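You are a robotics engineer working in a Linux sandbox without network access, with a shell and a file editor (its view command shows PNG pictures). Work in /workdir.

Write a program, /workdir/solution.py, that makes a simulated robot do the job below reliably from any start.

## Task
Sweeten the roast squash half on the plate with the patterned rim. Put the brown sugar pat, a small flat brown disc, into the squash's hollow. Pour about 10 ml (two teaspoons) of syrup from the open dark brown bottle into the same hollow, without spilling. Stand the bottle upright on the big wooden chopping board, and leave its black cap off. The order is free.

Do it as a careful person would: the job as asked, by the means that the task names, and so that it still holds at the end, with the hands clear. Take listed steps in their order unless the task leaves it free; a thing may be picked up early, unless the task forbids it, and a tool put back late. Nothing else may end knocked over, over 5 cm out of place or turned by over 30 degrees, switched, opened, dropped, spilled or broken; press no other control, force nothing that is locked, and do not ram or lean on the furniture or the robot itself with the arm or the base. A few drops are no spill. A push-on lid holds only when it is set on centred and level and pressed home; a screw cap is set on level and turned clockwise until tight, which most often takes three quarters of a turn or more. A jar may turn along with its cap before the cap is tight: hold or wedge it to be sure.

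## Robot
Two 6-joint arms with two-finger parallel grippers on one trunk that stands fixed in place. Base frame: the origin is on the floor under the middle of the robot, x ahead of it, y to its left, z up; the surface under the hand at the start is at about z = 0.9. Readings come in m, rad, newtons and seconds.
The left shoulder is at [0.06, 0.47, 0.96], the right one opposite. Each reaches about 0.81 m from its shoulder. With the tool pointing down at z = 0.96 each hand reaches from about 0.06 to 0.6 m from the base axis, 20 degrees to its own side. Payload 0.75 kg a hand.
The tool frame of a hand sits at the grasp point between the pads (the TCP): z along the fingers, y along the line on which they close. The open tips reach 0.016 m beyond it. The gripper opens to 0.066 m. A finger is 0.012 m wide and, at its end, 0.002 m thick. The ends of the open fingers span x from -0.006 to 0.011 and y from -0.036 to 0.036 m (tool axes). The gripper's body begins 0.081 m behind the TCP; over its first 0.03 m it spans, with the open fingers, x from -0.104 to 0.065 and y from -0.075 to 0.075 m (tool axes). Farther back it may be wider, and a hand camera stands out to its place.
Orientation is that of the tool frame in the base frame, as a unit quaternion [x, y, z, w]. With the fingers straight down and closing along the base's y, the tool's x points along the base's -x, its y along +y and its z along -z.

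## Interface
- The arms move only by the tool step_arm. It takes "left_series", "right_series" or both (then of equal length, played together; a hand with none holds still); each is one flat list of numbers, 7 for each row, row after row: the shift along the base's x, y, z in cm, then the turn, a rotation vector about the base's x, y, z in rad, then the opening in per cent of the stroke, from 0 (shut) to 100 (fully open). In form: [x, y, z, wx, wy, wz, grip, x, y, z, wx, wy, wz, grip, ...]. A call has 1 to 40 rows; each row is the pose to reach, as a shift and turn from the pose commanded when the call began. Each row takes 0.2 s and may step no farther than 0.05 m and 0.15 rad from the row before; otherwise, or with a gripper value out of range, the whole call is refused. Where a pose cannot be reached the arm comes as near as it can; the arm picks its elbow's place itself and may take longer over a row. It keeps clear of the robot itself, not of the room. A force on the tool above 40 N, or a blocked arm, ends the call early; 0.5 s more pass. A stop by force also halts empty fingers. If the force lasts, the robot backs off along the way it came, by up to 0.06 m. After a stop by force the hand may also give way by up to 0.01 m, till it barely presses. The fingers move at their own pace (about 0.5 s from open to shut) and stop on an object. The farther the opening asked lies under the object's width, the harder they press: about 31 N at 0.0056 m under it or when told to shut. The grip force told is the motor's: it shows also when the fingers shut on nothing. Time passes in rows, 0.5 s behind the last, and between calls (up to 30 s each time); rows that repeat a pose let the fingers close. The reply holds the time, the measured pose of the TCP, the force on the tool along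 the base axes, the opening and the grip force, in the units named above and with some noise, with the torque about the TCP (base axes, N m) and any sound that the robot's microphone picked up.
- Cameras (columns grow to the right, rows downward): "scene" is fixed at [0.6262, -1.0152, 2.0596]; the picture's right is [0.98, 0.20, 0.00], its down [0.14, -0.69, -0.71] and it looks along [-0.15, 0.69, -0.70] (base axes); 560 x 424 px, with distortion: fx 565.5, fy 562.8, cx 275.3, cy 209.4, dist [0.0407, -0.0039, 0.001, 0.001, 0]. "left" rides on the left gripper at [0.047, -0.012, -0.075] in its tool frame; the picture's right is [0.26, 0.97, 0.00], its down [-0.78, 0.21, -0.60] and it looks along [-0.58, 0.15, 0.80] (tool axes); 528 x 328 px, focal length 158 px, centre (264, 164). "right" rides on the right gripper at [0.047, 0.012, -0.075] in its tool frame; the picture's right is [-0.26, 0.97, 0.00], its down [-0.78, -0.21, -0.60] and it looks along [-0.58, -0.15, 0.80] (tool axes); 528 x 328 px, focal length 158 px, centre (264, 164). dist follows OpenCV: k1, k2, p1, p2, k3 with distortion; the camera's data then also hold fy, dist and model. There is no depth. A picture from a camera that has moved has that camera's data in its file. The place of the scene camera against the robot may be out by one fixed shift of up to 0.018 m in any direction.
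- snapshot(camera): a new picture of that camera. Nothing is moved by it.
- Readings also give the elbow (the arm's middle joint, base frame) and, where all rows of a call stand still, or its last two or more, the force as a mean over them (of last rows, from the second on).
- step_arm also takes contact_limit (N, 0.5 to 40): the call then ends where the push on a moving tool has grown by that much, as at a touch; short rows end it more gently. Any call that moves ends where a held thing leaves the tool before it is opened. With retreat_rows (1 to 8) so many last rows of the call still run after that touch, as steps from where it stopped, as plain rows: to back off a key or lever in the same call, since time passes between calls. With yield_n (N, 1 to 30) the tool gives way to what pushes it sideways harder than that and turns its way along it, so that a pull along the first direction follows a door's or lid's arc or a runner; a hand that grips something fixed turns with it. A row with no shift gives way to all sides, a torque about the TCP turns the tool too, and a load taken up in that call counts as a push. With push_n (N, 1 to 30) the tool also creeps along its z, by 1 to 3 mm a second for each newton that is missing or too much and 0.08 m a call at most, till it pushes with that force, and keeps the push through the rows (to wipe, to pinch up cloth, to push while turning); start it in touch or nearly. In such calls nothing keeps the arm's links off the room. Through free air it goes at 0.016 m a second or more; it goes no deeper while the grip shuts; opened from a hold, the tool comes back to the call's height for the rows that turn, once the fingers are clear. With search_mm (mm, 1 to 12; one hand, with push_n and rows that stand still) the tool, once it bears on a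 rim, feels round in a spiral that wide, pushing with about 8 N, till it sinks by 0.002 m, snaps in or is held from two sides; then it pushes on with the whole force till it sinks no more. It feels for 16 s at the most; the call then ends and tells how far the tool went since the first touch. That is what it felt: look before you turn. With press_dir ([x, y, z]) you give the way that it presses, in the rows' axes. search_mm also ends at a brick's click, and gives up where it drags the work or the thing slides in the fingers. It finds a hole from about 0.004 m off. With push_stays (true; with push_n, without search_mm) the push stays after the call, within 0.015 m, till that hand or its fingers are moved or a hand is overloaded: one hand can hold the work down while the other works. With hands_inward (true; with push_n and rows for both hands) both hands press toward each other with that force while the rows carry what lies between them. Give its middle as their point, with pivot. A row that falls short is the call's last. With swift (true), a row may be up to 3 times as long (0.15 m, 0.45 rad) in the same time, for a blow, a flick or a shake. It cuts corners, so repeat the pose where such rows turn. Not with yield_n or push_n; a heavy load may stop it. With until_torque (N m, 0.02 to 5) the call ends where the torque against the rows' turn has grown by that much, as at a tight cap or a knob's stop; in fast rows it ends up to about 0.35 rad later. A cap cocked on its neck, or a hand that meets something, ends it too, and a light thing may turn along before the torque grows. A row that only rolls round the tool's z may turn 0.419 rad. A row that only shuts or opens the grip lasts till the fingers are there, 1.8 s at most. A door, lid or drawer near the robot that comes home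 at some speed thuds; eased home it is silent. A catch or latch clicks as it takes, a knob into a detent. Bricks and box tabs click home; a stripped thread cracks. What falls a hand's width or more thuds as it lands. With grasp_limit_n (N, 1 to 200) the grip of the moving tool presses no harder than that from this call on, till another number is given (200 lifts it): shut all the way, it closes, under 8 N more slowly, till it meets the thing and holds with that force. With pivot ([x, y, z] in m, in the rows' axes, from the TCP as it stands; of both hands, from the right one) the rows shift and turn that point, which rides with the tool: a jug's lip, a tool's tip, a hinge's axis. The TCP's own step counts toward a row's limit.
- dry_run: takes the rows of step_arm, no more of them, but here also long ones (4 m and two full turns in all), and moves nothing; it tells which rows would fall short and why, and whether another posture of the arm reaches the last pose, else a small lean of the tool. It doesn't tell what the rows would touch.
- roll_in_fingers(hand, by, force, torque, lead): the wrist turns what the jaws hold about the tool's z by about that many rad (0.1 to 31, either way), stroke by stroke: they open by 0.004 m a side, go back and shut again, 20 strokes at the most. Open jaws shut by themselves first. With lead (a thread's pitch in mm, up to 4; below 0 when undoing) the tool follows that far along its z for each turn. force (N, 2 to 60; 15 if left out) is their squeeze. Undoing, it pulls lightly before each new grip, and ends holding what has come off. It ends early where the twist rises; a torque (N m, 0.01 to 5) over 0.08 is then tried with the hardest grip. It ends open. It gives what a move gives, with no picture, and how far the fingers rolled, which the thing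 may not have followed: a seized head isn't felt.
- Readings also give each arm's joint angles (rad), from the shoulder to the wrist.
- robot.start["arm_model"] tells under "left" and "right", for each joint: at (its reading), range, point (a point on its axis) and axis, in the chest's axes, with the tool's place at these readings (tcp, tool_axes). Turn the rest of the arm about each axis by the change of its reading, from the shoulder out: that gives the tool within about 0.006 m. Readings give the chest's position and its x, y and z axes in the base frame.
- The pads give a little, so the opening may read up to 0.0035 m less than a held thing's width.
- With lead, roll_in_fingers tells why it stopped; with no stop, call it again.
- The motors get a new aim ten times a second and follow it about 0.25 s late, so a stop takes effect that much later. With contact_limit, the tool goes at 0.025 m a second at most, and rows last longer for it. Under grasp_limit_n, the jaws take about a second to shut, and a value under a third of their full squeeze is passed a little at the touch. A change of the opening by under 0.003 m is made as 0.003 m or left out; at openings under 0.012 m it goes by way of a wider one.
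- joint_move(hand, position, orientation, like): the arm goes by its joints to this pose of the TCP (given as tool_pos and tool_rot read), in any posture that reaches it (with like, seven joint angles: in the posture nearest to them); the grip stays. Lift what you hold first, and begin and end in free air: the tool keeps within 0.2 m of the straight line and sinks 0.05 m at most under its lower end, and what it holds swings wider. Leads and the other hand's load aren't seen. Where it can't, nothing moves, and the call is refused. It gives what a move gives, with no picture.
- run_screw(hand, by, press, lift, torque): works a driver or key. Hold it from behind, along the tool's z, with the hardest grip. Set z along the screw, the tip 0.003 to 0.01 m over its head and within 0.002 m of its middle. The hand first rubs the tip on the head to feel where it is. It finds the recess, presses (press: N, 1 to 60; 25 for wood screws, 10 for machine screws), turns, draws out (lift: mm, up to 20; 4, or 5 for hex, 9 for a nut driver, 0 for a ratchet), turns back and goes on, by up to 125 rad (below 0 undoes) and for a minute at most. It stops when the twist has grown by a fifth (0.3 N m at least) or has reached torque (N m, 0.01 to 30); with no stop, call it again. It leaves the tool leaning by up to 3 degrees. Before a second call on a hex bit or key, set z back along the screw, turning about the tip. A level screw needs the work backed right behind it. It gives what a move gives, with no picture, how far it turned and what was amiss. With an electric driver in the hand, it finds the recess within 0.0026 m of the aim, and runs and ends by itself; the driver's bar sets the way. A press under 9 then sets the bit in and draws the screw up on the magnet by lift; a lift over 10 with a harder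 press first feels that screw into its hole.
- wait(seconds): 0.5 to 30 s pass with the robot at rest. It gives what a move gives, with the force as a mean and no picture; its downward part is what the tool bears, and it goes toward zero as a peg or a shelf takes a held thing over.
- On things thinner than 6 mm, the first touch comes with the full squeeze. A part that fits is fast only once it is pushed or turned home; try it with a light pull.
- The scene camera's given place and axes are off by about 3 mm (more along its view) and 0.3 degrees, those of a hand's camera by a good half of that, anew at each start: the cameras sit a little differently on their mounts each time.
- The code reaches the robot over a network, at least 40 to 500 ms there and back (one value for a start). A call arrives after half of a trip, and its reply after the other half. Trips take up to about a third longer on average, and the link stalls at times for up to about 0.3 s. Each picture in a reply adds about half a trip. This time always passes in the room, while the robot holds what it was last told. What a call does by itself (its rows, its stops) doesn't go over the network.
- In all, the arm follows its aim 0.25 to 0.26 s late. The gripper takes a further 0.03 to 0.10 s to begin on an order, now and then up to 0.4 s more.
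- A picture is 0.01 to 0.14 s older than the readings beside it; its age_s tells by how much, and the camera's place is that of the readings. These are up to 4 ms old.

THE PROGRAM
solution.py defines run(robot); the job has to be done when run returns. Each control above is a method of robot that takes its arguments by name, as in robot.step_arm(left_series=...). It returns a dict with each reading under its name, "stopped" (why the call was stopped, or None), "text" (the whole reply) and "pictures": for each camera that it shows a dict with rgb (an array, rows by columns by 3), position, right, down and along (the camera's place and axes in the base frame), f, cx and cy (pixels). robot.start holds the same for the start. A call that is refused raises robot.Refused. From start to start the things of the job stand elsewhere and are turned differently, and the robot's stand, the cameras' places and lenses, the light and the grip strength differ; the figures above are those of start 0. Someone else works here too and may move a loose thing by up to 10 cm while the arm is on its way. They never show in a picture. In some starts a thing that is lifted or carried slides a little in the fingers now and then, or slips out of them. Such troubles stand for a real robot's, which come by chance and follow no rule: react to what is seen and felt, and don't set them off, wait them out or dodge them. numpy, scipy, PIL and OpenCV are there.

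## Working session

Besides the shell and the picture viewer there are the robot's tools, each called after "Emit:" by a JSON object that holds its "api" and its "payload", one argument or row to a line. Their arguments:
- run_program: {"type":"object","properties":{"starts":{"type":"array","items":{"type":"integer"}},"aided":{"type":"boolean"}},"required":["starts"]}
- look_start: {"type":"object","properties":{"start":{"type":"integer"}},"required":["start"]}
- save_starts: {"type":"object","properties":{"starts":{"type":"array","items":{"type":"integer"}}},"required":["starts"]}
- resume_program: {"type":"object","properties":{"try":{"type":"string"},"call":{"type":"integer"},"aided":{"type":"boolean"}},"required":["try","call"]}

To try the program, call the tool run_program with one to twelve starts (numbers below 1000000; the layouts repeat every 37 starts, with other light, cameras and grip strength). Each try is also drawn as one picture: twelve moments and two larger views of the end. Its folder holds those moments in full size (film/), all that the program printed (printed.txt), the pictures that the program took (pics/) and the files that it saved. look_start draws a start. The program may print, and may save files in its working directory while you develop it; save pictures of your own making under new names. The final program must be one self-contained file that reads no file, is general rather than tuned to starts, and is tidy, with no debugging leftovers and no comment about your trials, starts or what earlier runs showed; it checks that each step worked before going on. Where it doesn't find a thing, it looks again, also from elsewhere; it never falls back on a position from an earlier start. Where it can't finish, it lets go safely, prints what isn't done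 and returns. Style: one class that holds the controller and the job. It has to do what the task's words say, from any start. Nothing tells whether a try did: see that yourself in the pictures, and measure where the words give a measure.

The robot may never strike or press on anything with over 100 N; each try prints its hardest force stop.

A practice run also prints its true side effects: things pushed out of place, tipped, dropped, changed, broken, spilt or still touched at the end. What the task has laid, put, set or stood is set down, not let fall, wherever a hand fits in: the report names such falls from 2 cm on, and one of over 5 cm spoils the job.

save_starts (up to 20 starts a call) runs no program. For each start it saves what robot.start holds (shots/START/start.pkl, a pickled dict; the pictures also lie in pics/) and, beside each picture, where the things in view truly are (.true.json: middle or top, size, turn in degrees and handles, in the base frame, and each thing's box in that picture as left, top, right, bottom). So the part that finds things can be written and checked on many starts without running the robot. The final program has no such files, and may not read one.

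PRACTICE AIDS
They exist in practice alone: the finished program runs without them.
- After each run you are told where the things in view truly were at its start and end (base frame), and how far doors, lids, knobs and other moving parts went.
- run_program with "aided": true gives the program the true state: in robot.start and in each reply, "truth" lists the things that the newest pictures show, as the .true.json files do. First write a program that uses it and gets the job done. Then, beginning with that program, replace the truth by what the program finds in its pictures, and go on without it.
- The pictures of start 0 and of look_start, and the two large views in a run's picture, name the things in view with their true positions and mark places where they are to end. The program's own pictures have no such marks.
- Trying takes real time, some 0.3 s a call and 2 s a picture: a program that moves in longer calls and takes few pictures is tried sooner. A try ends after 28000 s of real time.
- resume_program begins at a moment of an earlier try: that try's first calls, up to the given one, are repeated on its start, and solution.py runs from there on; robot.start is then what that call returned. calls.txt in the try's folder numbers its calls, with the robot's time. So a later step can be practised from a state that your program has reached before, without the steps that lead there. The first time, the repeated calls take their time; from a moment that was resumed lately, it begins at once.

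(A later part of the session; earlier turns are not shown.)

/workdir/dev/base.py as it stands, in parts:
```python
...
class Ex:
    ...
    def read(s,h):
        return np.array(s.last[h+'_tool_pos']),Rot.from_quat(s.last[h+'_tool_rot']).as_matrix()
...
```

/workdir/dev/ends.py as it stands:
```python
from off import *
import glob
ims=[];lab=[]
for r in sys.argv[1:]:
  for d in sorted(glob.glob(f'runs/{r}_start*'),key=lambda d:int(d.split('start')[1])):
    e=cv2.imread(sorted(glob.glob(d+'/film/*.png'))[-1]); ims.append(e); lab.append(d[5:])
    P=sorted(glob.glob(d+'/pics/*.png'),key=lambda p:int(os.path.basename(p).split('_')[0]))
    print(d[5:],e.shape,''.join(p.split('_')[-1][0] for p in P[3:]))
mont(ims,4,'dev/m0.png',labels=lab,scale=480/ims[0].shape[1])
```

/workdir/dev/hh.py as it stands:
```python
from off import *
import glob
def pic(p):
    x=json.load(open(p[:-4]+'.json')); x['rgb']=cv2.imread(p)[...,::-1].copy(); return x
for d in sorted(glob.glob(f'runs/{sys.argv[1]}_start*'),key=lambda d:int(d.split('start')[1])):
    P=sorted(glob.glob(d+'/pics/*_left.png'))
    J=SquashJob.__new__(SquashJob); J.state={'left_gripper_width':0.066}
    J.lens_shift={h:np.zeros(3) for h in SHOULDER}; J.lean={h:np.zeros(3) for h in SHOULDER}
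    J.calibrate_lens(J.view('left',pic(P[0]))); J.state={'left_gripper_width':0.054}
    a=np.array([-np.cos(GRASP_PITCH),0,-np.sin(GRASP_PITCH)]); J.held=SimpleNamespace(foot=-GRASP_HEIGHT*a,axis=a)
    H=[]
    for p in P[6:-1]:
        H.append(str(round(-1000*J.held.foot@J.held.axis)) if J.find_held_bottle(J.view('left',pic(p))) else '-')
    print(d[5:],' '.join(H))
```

```bash
cd /workdir; python3 dev/ends.py 070; cp dev/m0.png dev/m1.png; python3 dev/ev.py 070; python3 dev/hh.py 070
```

```text
070_start555024 (400, 640, 3) ssrrrrrrrrrrrrrlsllllllrllrlrlrlrlrlrlrlrlrlrlrlrlrlrlrlrlrslll
070_start555062 (400, 640, 3) ssrrrrrrrrrlsllllllrllrlrlrlrlrlrlrlrlrlrlrlrlrlrlrlrlrslll
070_start555100 (400, 640, 3) ssrrrrrrrrrrlsllllllrllrlrlrlrlrlrlrlrlrlrlrlrlrlrlrlrlrslll
070_start555138 (400, 640, 3) ssrrrrrrrrrlslllllllrllrlrlrlrlrlrlrlrlrlrlrlrlrlrlrlrlrslll
070_start555176 (400, 640, 3) ssrrrrrrrrlsllllllrllrlrlrlrlrlrlrlrlrlrlrlrlrlrlrlrlrlrslll
070_start555214 (400, 640, 3) ssrrrrrrrrrrlsllllllrllrlrlrlrlrlrlrlrlrlrlrlrlrlrlrlrlrslll
070_start555252 (400, 640, 3) ssrrrrrrrrrlslllllllrllrlrlrlrlrlrlrlrlrlrlrlrlrlrlrlrlrlrlrslll
070_start555290 (400, 640, 3) ssrrrrrrrrrlsllllllrllrlrlrlrlrlrlrlrlrlrlrlrlrlrlrlrlrlrslll
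070_start555328 (400, 640, 3) ssrrrrrrrrlsllllllrllrlrlrlrlrlrlrlrlrlrlrlrlrlrlrlrlrlrslll
070_start555366 (400, 640, 3) ssrrrrrrrrrrrrlsllllllrllrlrlrlrlrlrlrlrlrlrlrlrlrlrlrlrlrlrslll
070_start555404 (400, 640, 3) ssrrrrrrrrrrrrlslllllllrllrlrlrlrlrlrlrlrlrlrlrlrlrlrlrlrlrlrlrslll
070_start555442 (400, 640, 3) ssrrrrrrrrrrrlsllllllrllrlrlrlrlrlrlrlrlrlrlrlrlrlrlrlrlrslll
070_start555024 '' True dry 3.8 ml: 1.0 3.1 4.7 7.2 9.3 9.3
070_start555062 '' True dry 3.6 ml: 0.8 2.7 4.7 6.7 9.0 9.1
070_start555100 '' True dry 3.5 ml: 0.5 2.7 4.2 6.5 8.4 8.6
070_start555138 '' True dry 4.3 ml: 0.8 2.7 4.8 6.4 9.0 8.7
070_start555176 '' True dry 3.8 ml: 1.7 3.4 5.3 7.7 9.7 9.7
070_start555214 '' True dry 3.6 ml: 0.6 2.6 4.2 6.7 9.0 9.0
070_start555252 '' True dry 3.5 ml: 1.1 3.3 5.2 7.0 9.3 9.3
070_start555290 '' True dry 3.6 ml: 1.2 3.2 5.0 7.7 9.5 9.5
070_start555328 '' True dry 3.7 ml: 1.4 3.3 5.2 7.5 9.6 9.4
070_start555366 '' True dry 3.6 ml: 1.4 3.2 4.9 7.4 9.6 9.5
070_start555404 '' True dry 3.9 ml: 1.8 3.8 5.5 7.7 9.7 9.7
070_start555442 '' True dry 3.8 ml: 0.5 2.6 4.6 6.3 8.6 8.6
070_start555024 62 62 62 62 62 62 62 62 62 62 62 62 62 62 62 62 62 62 62 63 65 65
070_start555062 62 62 62 62 62 62 62 62 63 63 63 63 63 63 63 63 63 63 63 63 80 80
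070_start555100 62 62 62 62 62 62 62 62 62 62 62 62 62 62 62 62 62 62 62 62 67 67
070_start555138 62 62 62 62 62 62 62 62 62 62 62 62 62 62 62 62 62 62 62 62 62 63 63
070_start555176 64 64 64 64 64 64 64 64 64 64 64 64 64 64 64 64 64 64 64 64 64 64 64
070_start555214 61 62 62 62 62 62 62 62 62 62 62 62 62 62 62 62 62 62 62 62 62 62
070_start555252 64 63 62 63 63 63 63 63 63 63 63 63 63 64 63 63 63 63 63 63 63 63 64 68 67
070_start555290 62 63 63 63 63 63 63 63 63 63 63 63 63 63 63 63 63 63 63 63 63 63 63
070_start555328 63 63 63 63 63 63 63 63 63 63 63 63 63 63 63 63 63 63 63 63 63 63 63
070_start555366 61 61 61 61 61 61 61 61 61 61 61 61 61 61 61 61 61 61 61 61 61 61 61
070_start555404 63 61 61 61 61 61 61 61 61 61 61 61 61 61 61 61 61 61 61 61 61 61 61 61 61
070_start555442 61 61 62 62 63 63 63 63 63 63 63 63 63 63 63 63 63 63 63 63 63 63
```

View /workdir/dev/m0.png

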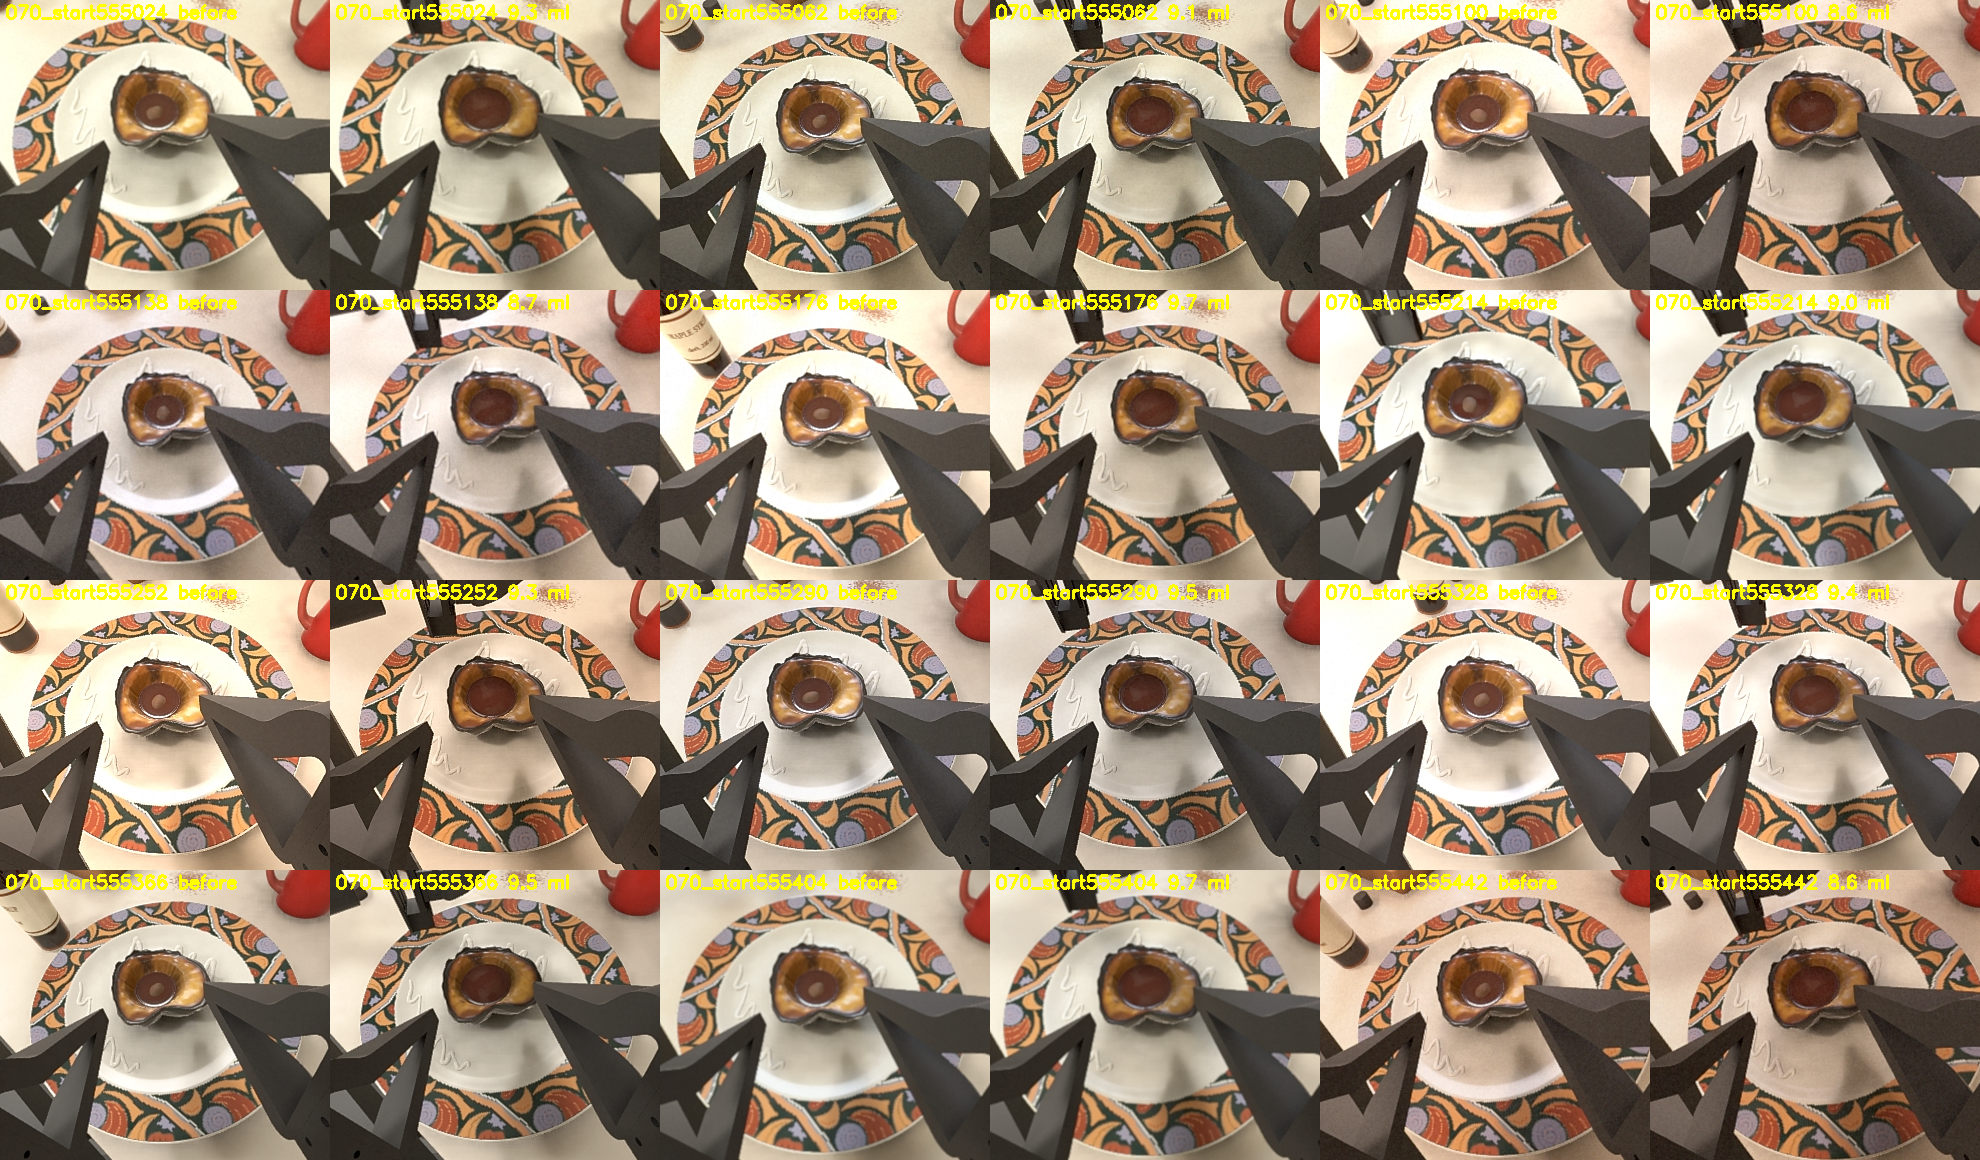

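View /workdir/dev/m1.png

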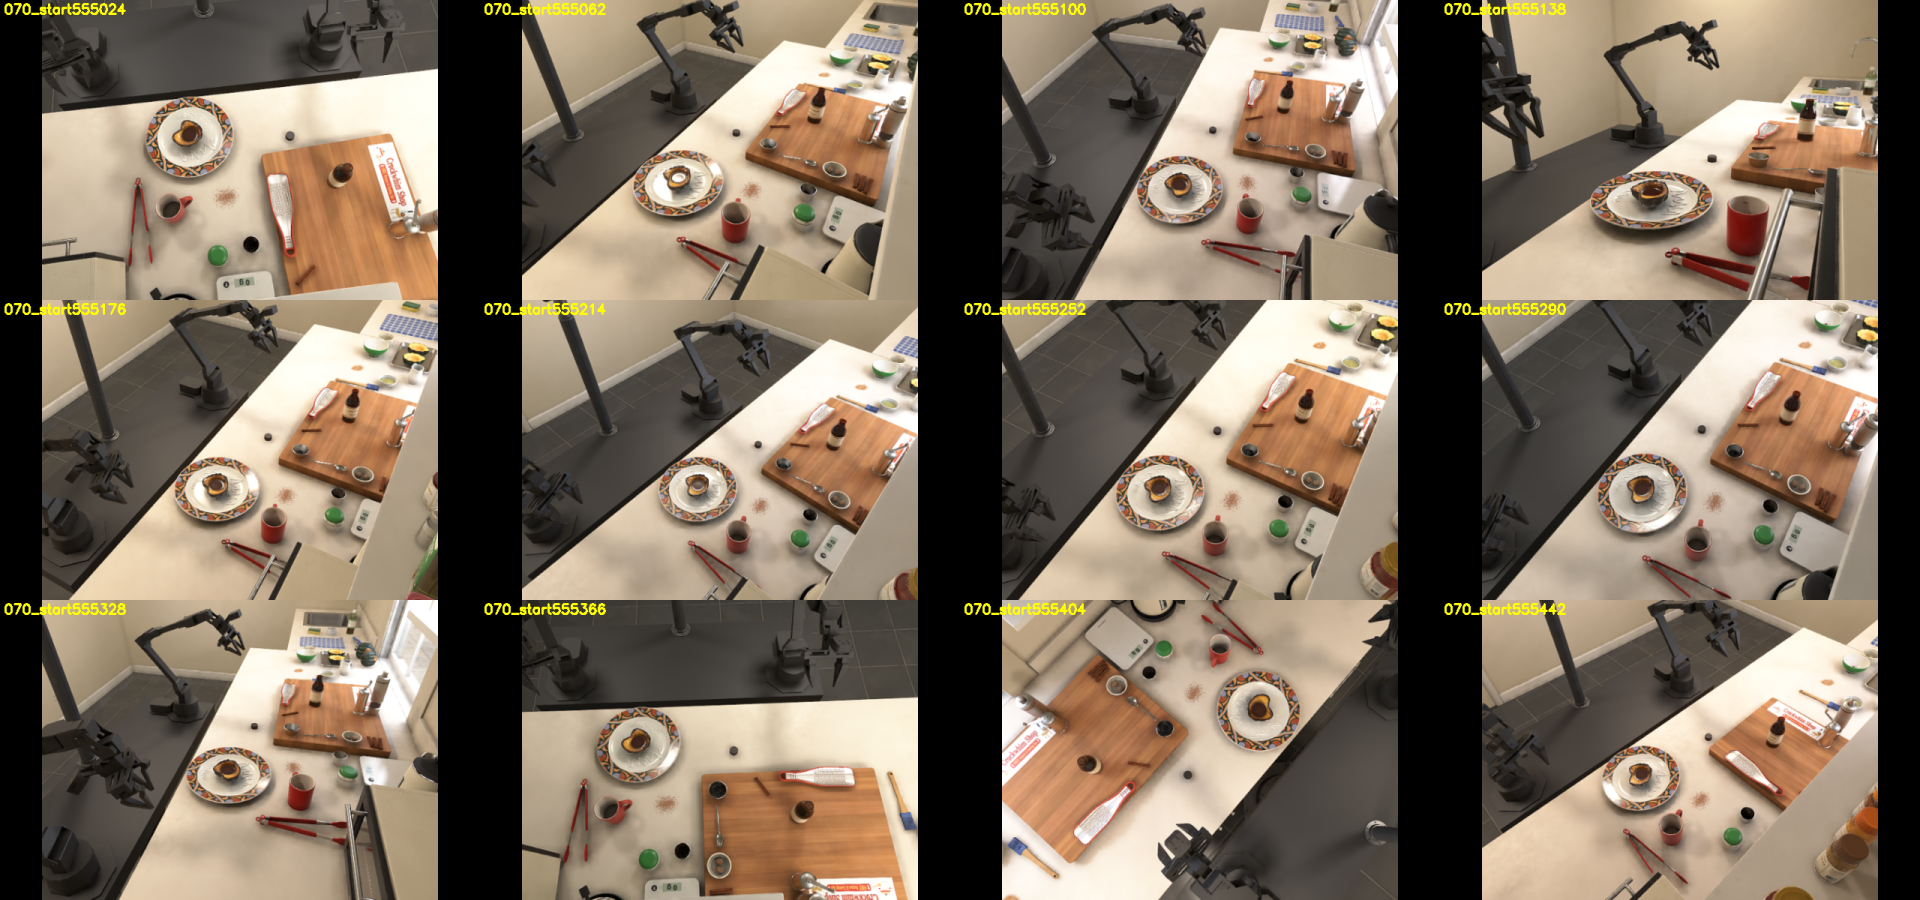

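```bash
cd /workdir; cat dev/sq.py; ls -d */070_* 2>/dev/null | head -20; ls; for d in $(ls -d */070_*); do echo $d $(wc -l < $d/calls.txt) $(cat $d/printed.txt | head -3); done; diff <(python3 - <<'E'
print(open('/workdir/solution.py').read().count('\n'))
E
) /dev/null
```

```text
from off import *
import glob
d='runs/'+sys.argv[1]; a,b=int(sys.argv[2]),int(sys.argv[3])
P=sorted(glob.glob(d+'/pics/*.png'),key=lambda p:int(os.path.basename(p).split('_')[0]))[3:][a:b]
ims=[]
for p in P:
    x=json.load(open(p[:-4]+'.json')); print(os.path.basename(p),np.round(x['position'],3))
    ims.append(cv2.resize(cv2.imread(p),(528,328)))
mont(ims,int(sys.argv[4]) if len(sys.argv)>4 else 4,'dev/m0.png',labels=[os.path.basename(p) for p in P],scale=0.7)
runs/070_start555024
runs/070_start555062
runs/070_start555100
runs/070_start555138
runs/070_start555176
runs/070_start555214
runs/070_start555252
runs/070_start555290
runs/070_start555328
runs/070_start555366
runs/070_start555404
runs/070_start555442
dev
pics
runs
shots
solution.py
start0
runs/070_start555024 166
runs/070_start555062 156
runs/070_start555100 156
runs/070_start555138 161
runs/070_start555176 152
runs/070_start555214 158
runs/070_start555252 166
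runs/070_start555290 153
runs/070_start555328 157
runs/070_start555366 166
runs/070_start555404 183
runs/070_start555442 164
1d0
< 1137
```

```bash
cd /workdir; python3 dev/sq.py 070_start555024 0 16 4; cp dev/m0.png dev/m1.png; python3 dev/sq.py 070_start555404 0 28 5; cp dev/m0.png dev/m2.png; python3 dev/sq.py 070_start555366 0 15 5
```

```text
003_scene.png [0.918 0.002 2.098]
004_scene.png [0.918 0.002 2.098]
007_right.png [ 0.306 -0.213  1.186]
010_right.png [ 0.503 -0.391  1.094]
012_right.png [ 0.52  -0.39   1.052]
017_right.png [ 0.526 -0.386  1.017]
028_right.png [ 0.532 -0.384  1.004]
030_right.png [ 0.532 -0.384  1.004]
032_right.png [ 0.532 -0.384  1.004]
035_right.png [ 0.531 -0.384  1.004]
042_right.png [ 0.376 -0.17   1.062]
047_right.png [ 0.438 -0.098  1.067]
049_right.png [ 0.431 -0.088  1.066]
063_right.png [ 0.332 -0.177  1.081]
067_right.png [ 0.341 -0.184  1.077]
069_left.png [0.264 0.457 1.213]
003_scene.png [0.347 0.365 2.176]
004_scene.png [0.347 0.365 2.176]
007_right.png [ 0.311 -0.175  1.174]
009_right.png [ 0.43  -0.284  1.099]
012_right.png [ 0.446 -0.273  1.054]
018_right.png [ 0.451 -0.266  1.019]
030_right.png [ 0.456 -0.265  1.003]
032_right.png [ 0.456 -0.265  1.003]
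034_right.png [ 0.455 -0.265  1.003]
036_right.png [ 0.454 -0.265  1.002]
039_right.png [ 0.454 -0.266  1.002]
045_right.png [ 0.384 -0.119  1.063]
053_right.png [ 0.441 -0.046  1.06 ]
065_right.png [ 0.342 -0.134  1.079]
068_left.png [0.264 0.457 1.213]
069_scene.png [0.347 0.365 2.176]
071_left.png [0.23  0.335 1.226]
074_left.png [0.288 0.312 1.107]
081_left.png [0.333 0.286 0.983]
085_left.png [0.364 0.27  0.965]
089_left.png [0.384 0.258 0.965]
091_left.png [0.399 0.247 0.96 ]
096_left.png [0.4   0.246 1.006]
099_right.png [ 0.35  -0.135  1.074]
105_left.png [0.375 0.092 1.032]
107_left.png [0.411 0.078 1.009]
111_right.png [ 0.352 -0.134  1.074]
112_left.png [0.448 0.054 1.004]
003_scene.png [0.936 0.104 2.084]
004_scene.png [0.936 0.104 2.084]
006_right.png [ 0.292 -0.264  1.174]
009_right.png [ 0.442 -0.353  1.091]
011_right.png [ 0.464 -0.336  1.053]
018_right.png [ 0.465 -0.331  1.016]
027_right.png [ 0.473 -0.328  1.002]
029_right.png [ 0.472 -0.328  1.002]
031_right.png [ 0.472 -0.328  1.002]
033_right.png [ 0.469 -0.328  1.001]
036_right.png [ 0.469 -0.329  1.001]
042_right.png [ 0.366 -0.194  1.055]
047_right.png [ 0.429 -0.135  1.062]
058_right.png [ 0.332 -0.222  1.077]
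060_left.png [0.264 0.458 1.214]
```

View /workdir/dev/m1.png

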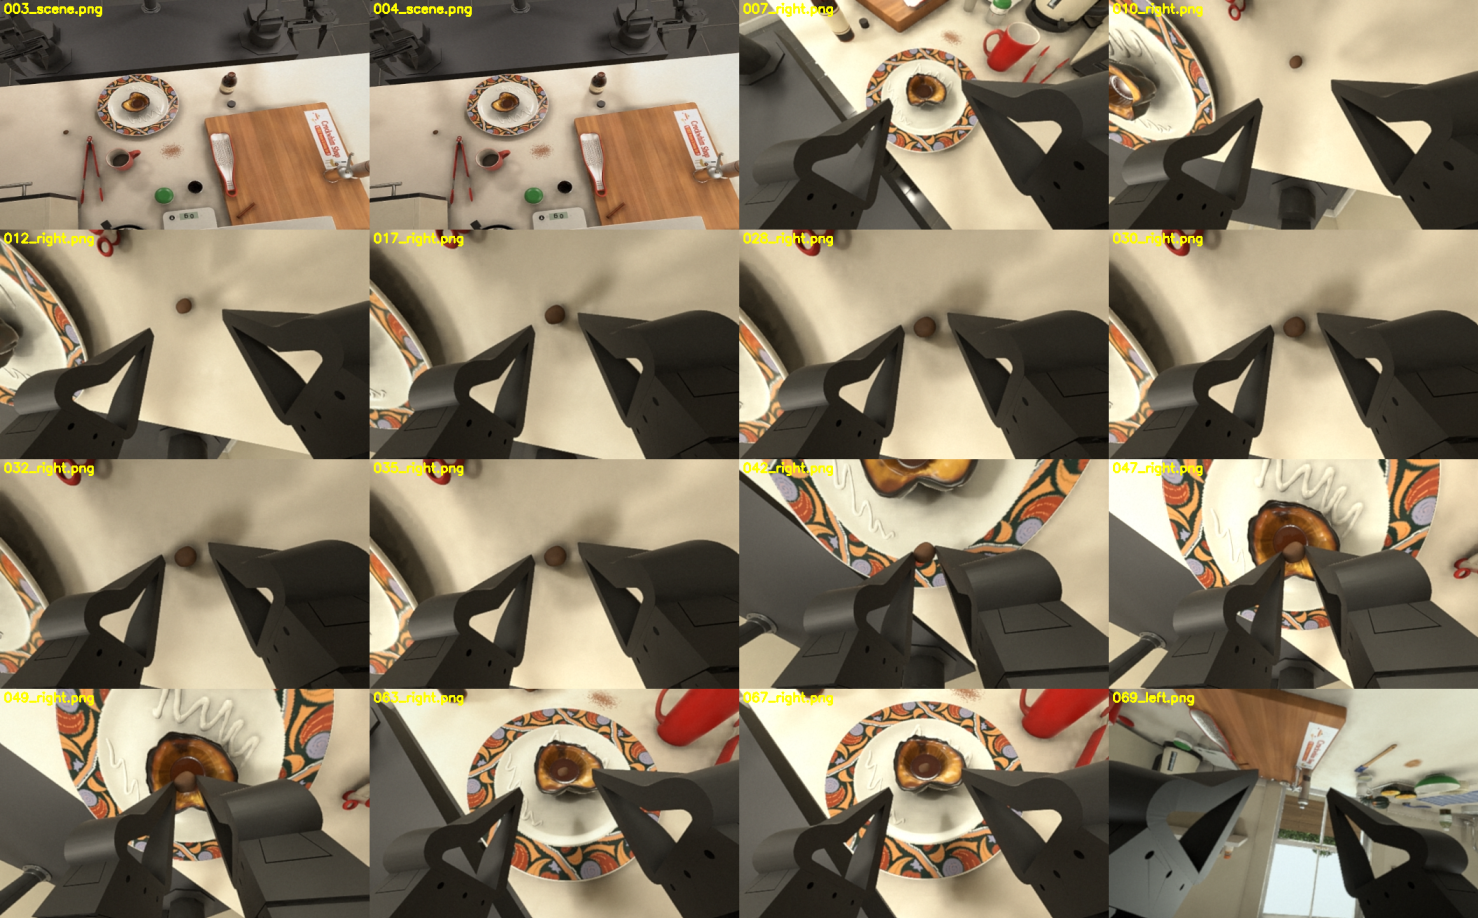

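View /workdir/dev/m2.png

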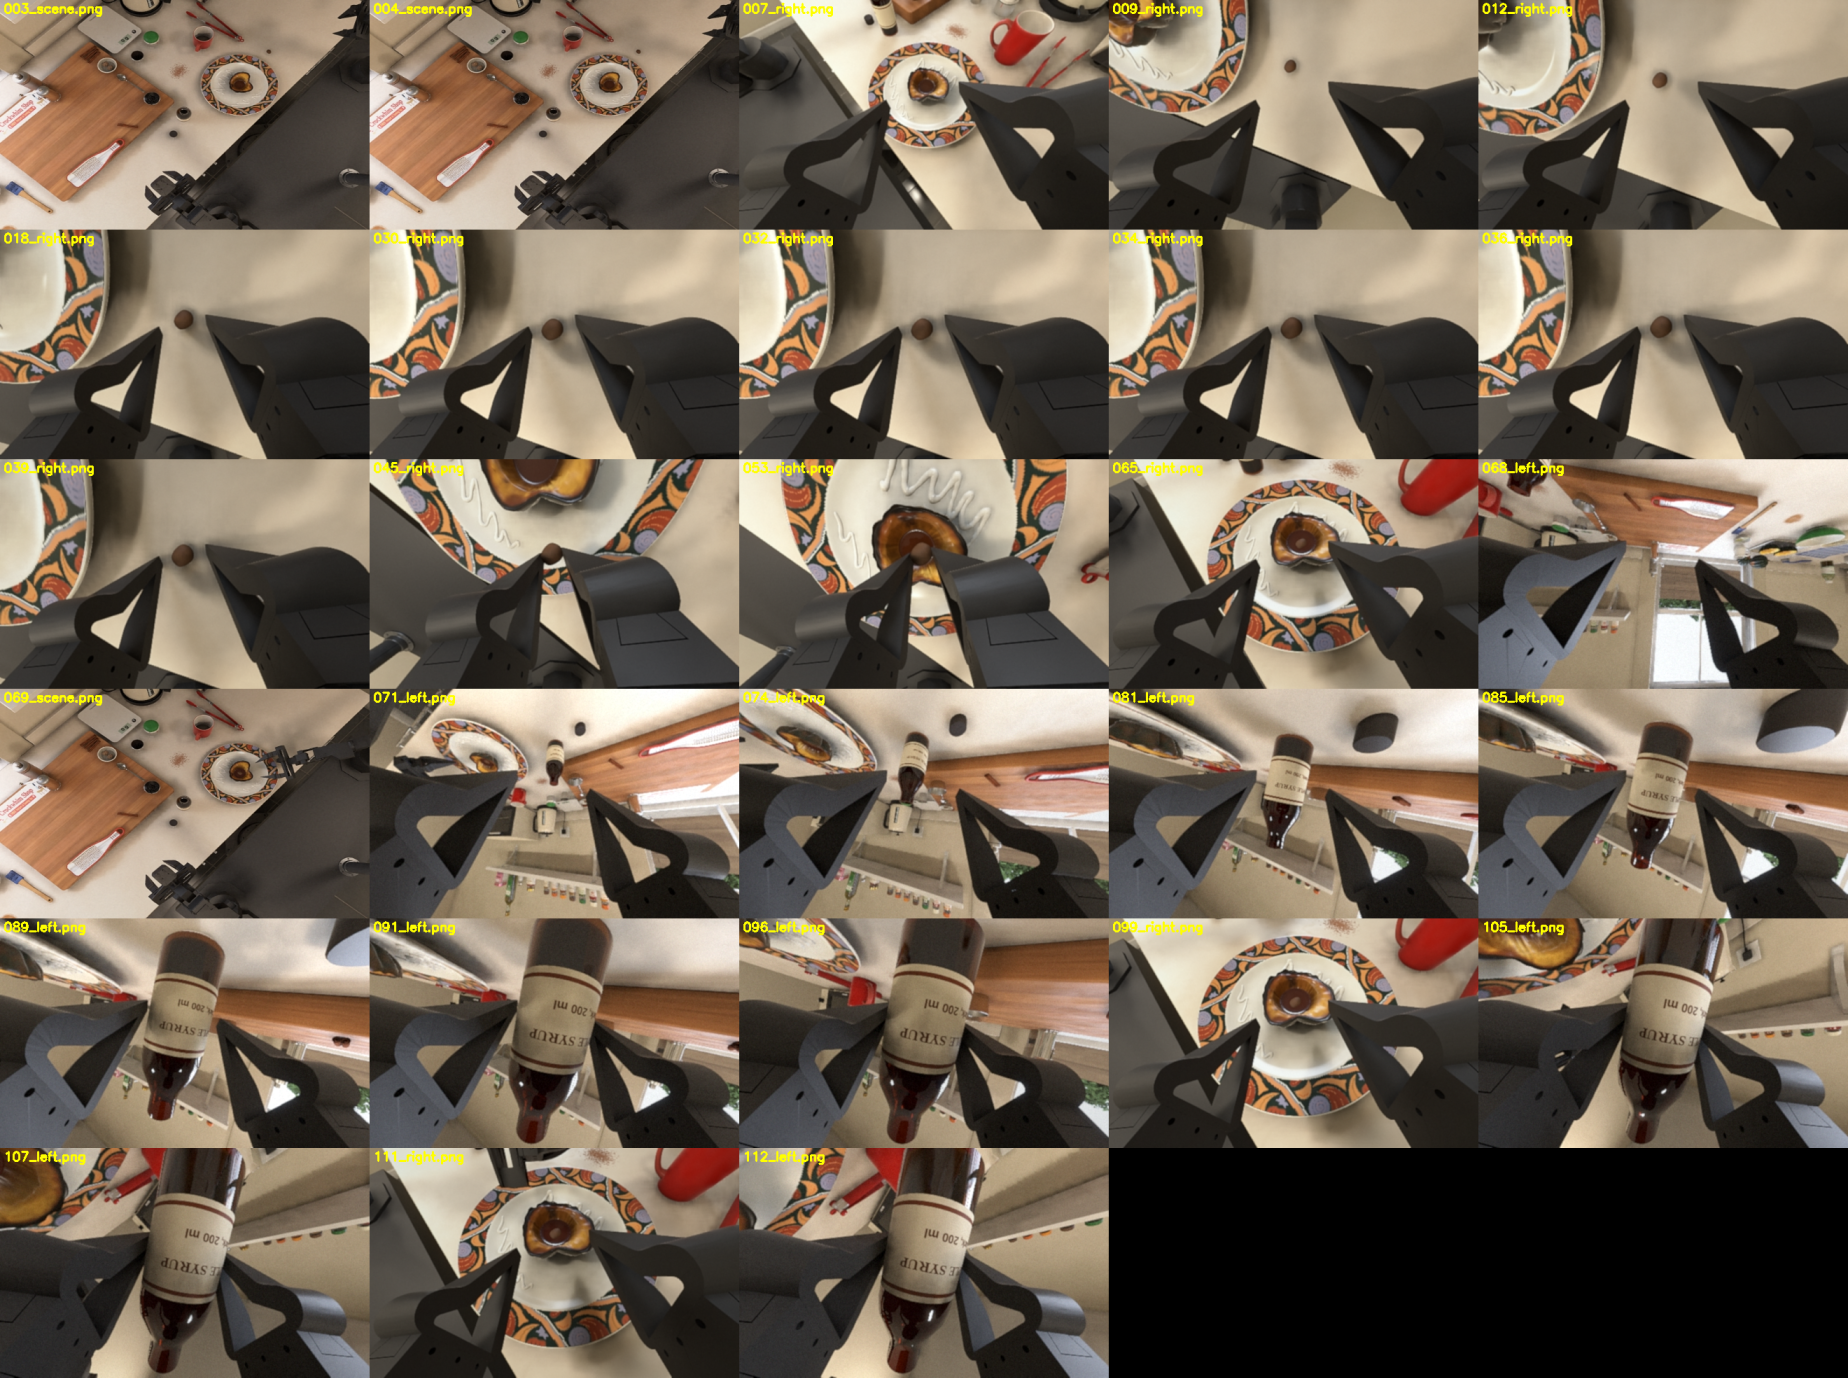

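View /workdir/dev/m0.png

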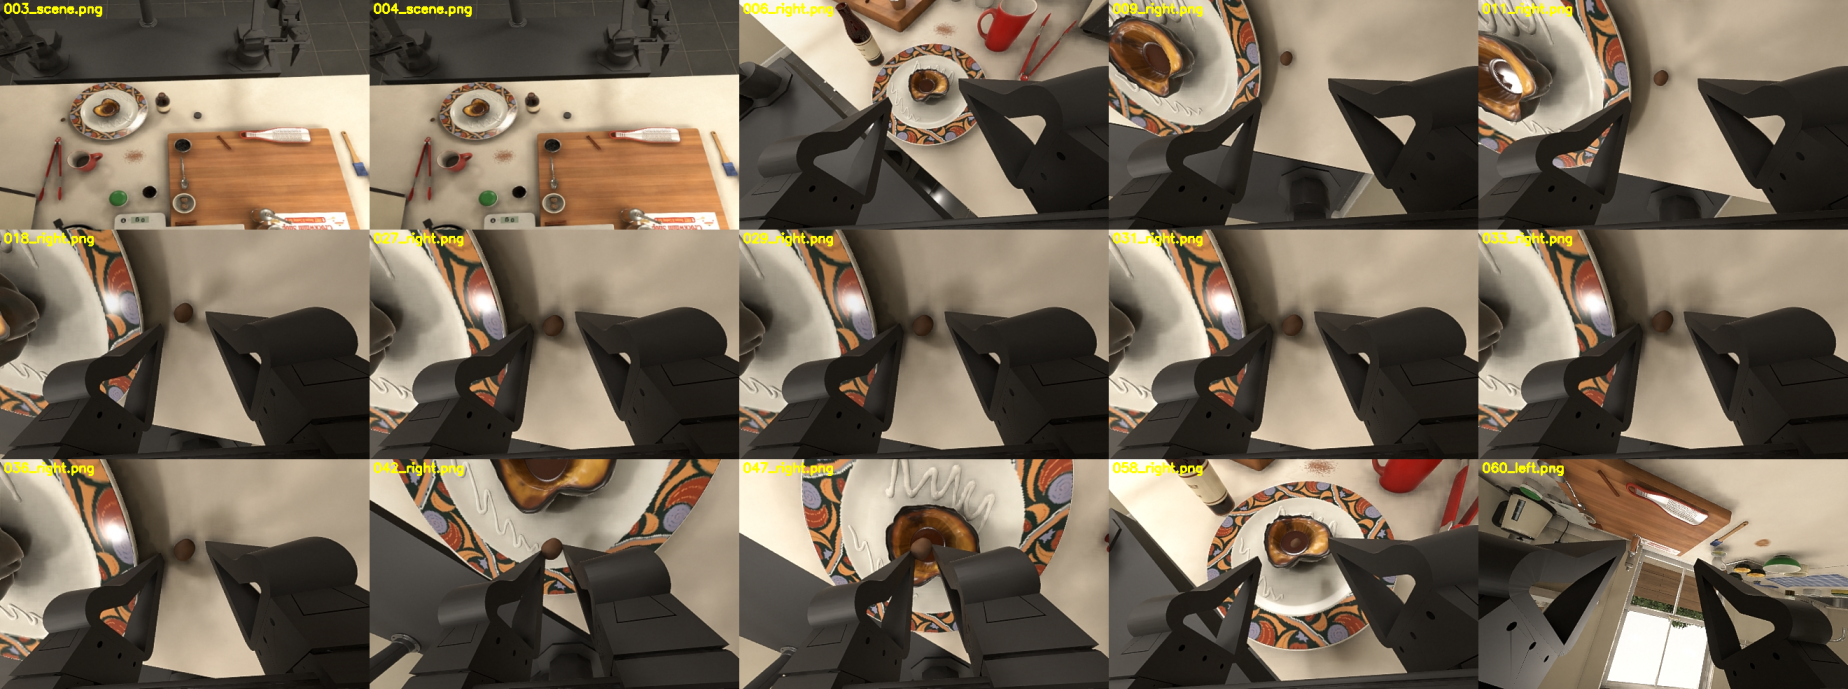

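```bash
cd /workdir; python3 dev/sq.py 070_start555062 49 59 5 | tail -12; grep -nE "open\(|pickle|imread|imwrite|truth|\.json|TODO|start ?[0-9]|trial|debug" solution.py; grep -nE "^class |^def |^import |^from " solution.py; grep -n "print(" solution.py; ls -l --time-style=full-iso solution.py runs/070_start555442/calls.txt runs/069_start740000/calls.txt; python3 -m py_compile solution.py && echo ok
```

```text
134_left.png [0.456 0.066 1.031]
137_right.png [ 0.338 -0.135  1.079]
138_left.png [0.456 0.066 1.032]
140_right.png [ 0.338 -0.135  1.079]
141_left.png [0.455 0.066 1.034]
142_right.png [ 0.338 -0.135  1.079]
153_scene.png [ 0.88  -0.6    1.681]
156_left.png [0.348 0.472 1.049]
159_left.png [0.632 0.484 1.051]
181_left.png [0.5   0.477 1.095]
345:            def misses(trial):
346:                return ((self.project(view, model(trial)[0]) - targets) * across).sum(1)
2:from contextlib import suppress
3:from types import SimpleNamespace
5:import cv2
6:import numpy as np
7:from scipy.spatial.transform import Rotation
60:class Unfinished(Exception):
64:class SquashJob:
1136:def run(robot):
943:            print("Not done: the bottle is not seen to stand where it was put.")
1072:            print(f"Not done: the hollow got about {self.dose:.0f} ml of syrup instead of {DOSE:.0f} ml.")
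1125:        print(f"Not done: {failure} ({reason}).")
-rw-r--r-- 1 agent agent  3202 1970-01-01 00:00:00.000000000 +0000 runs/069_start740000/calls.txt
-rw-r--r-- 1 agent agent  3261 1970-01-01 00:00:00.000000000 +0000 runs/070_start555442/calls.txt
-rw-r--r-- 1 agent agent 61703 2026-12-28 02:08:49.013314071 +0000 solution.py
ok
```

View /workdir/dev/m0.png

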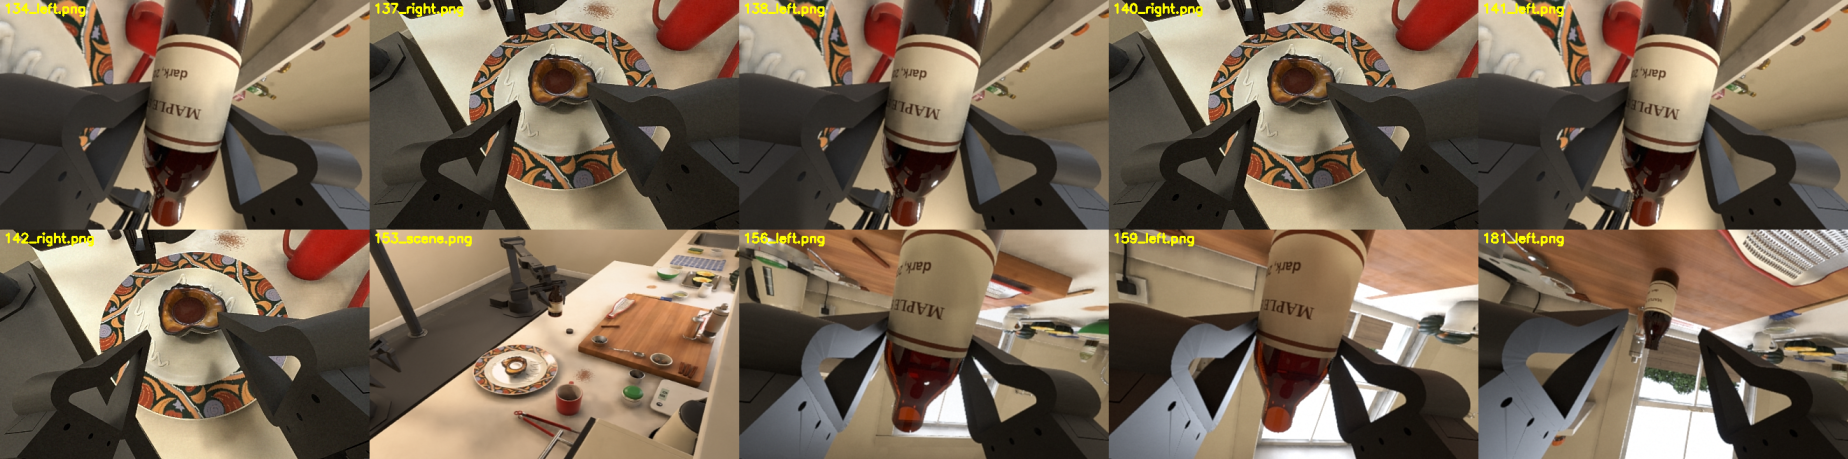

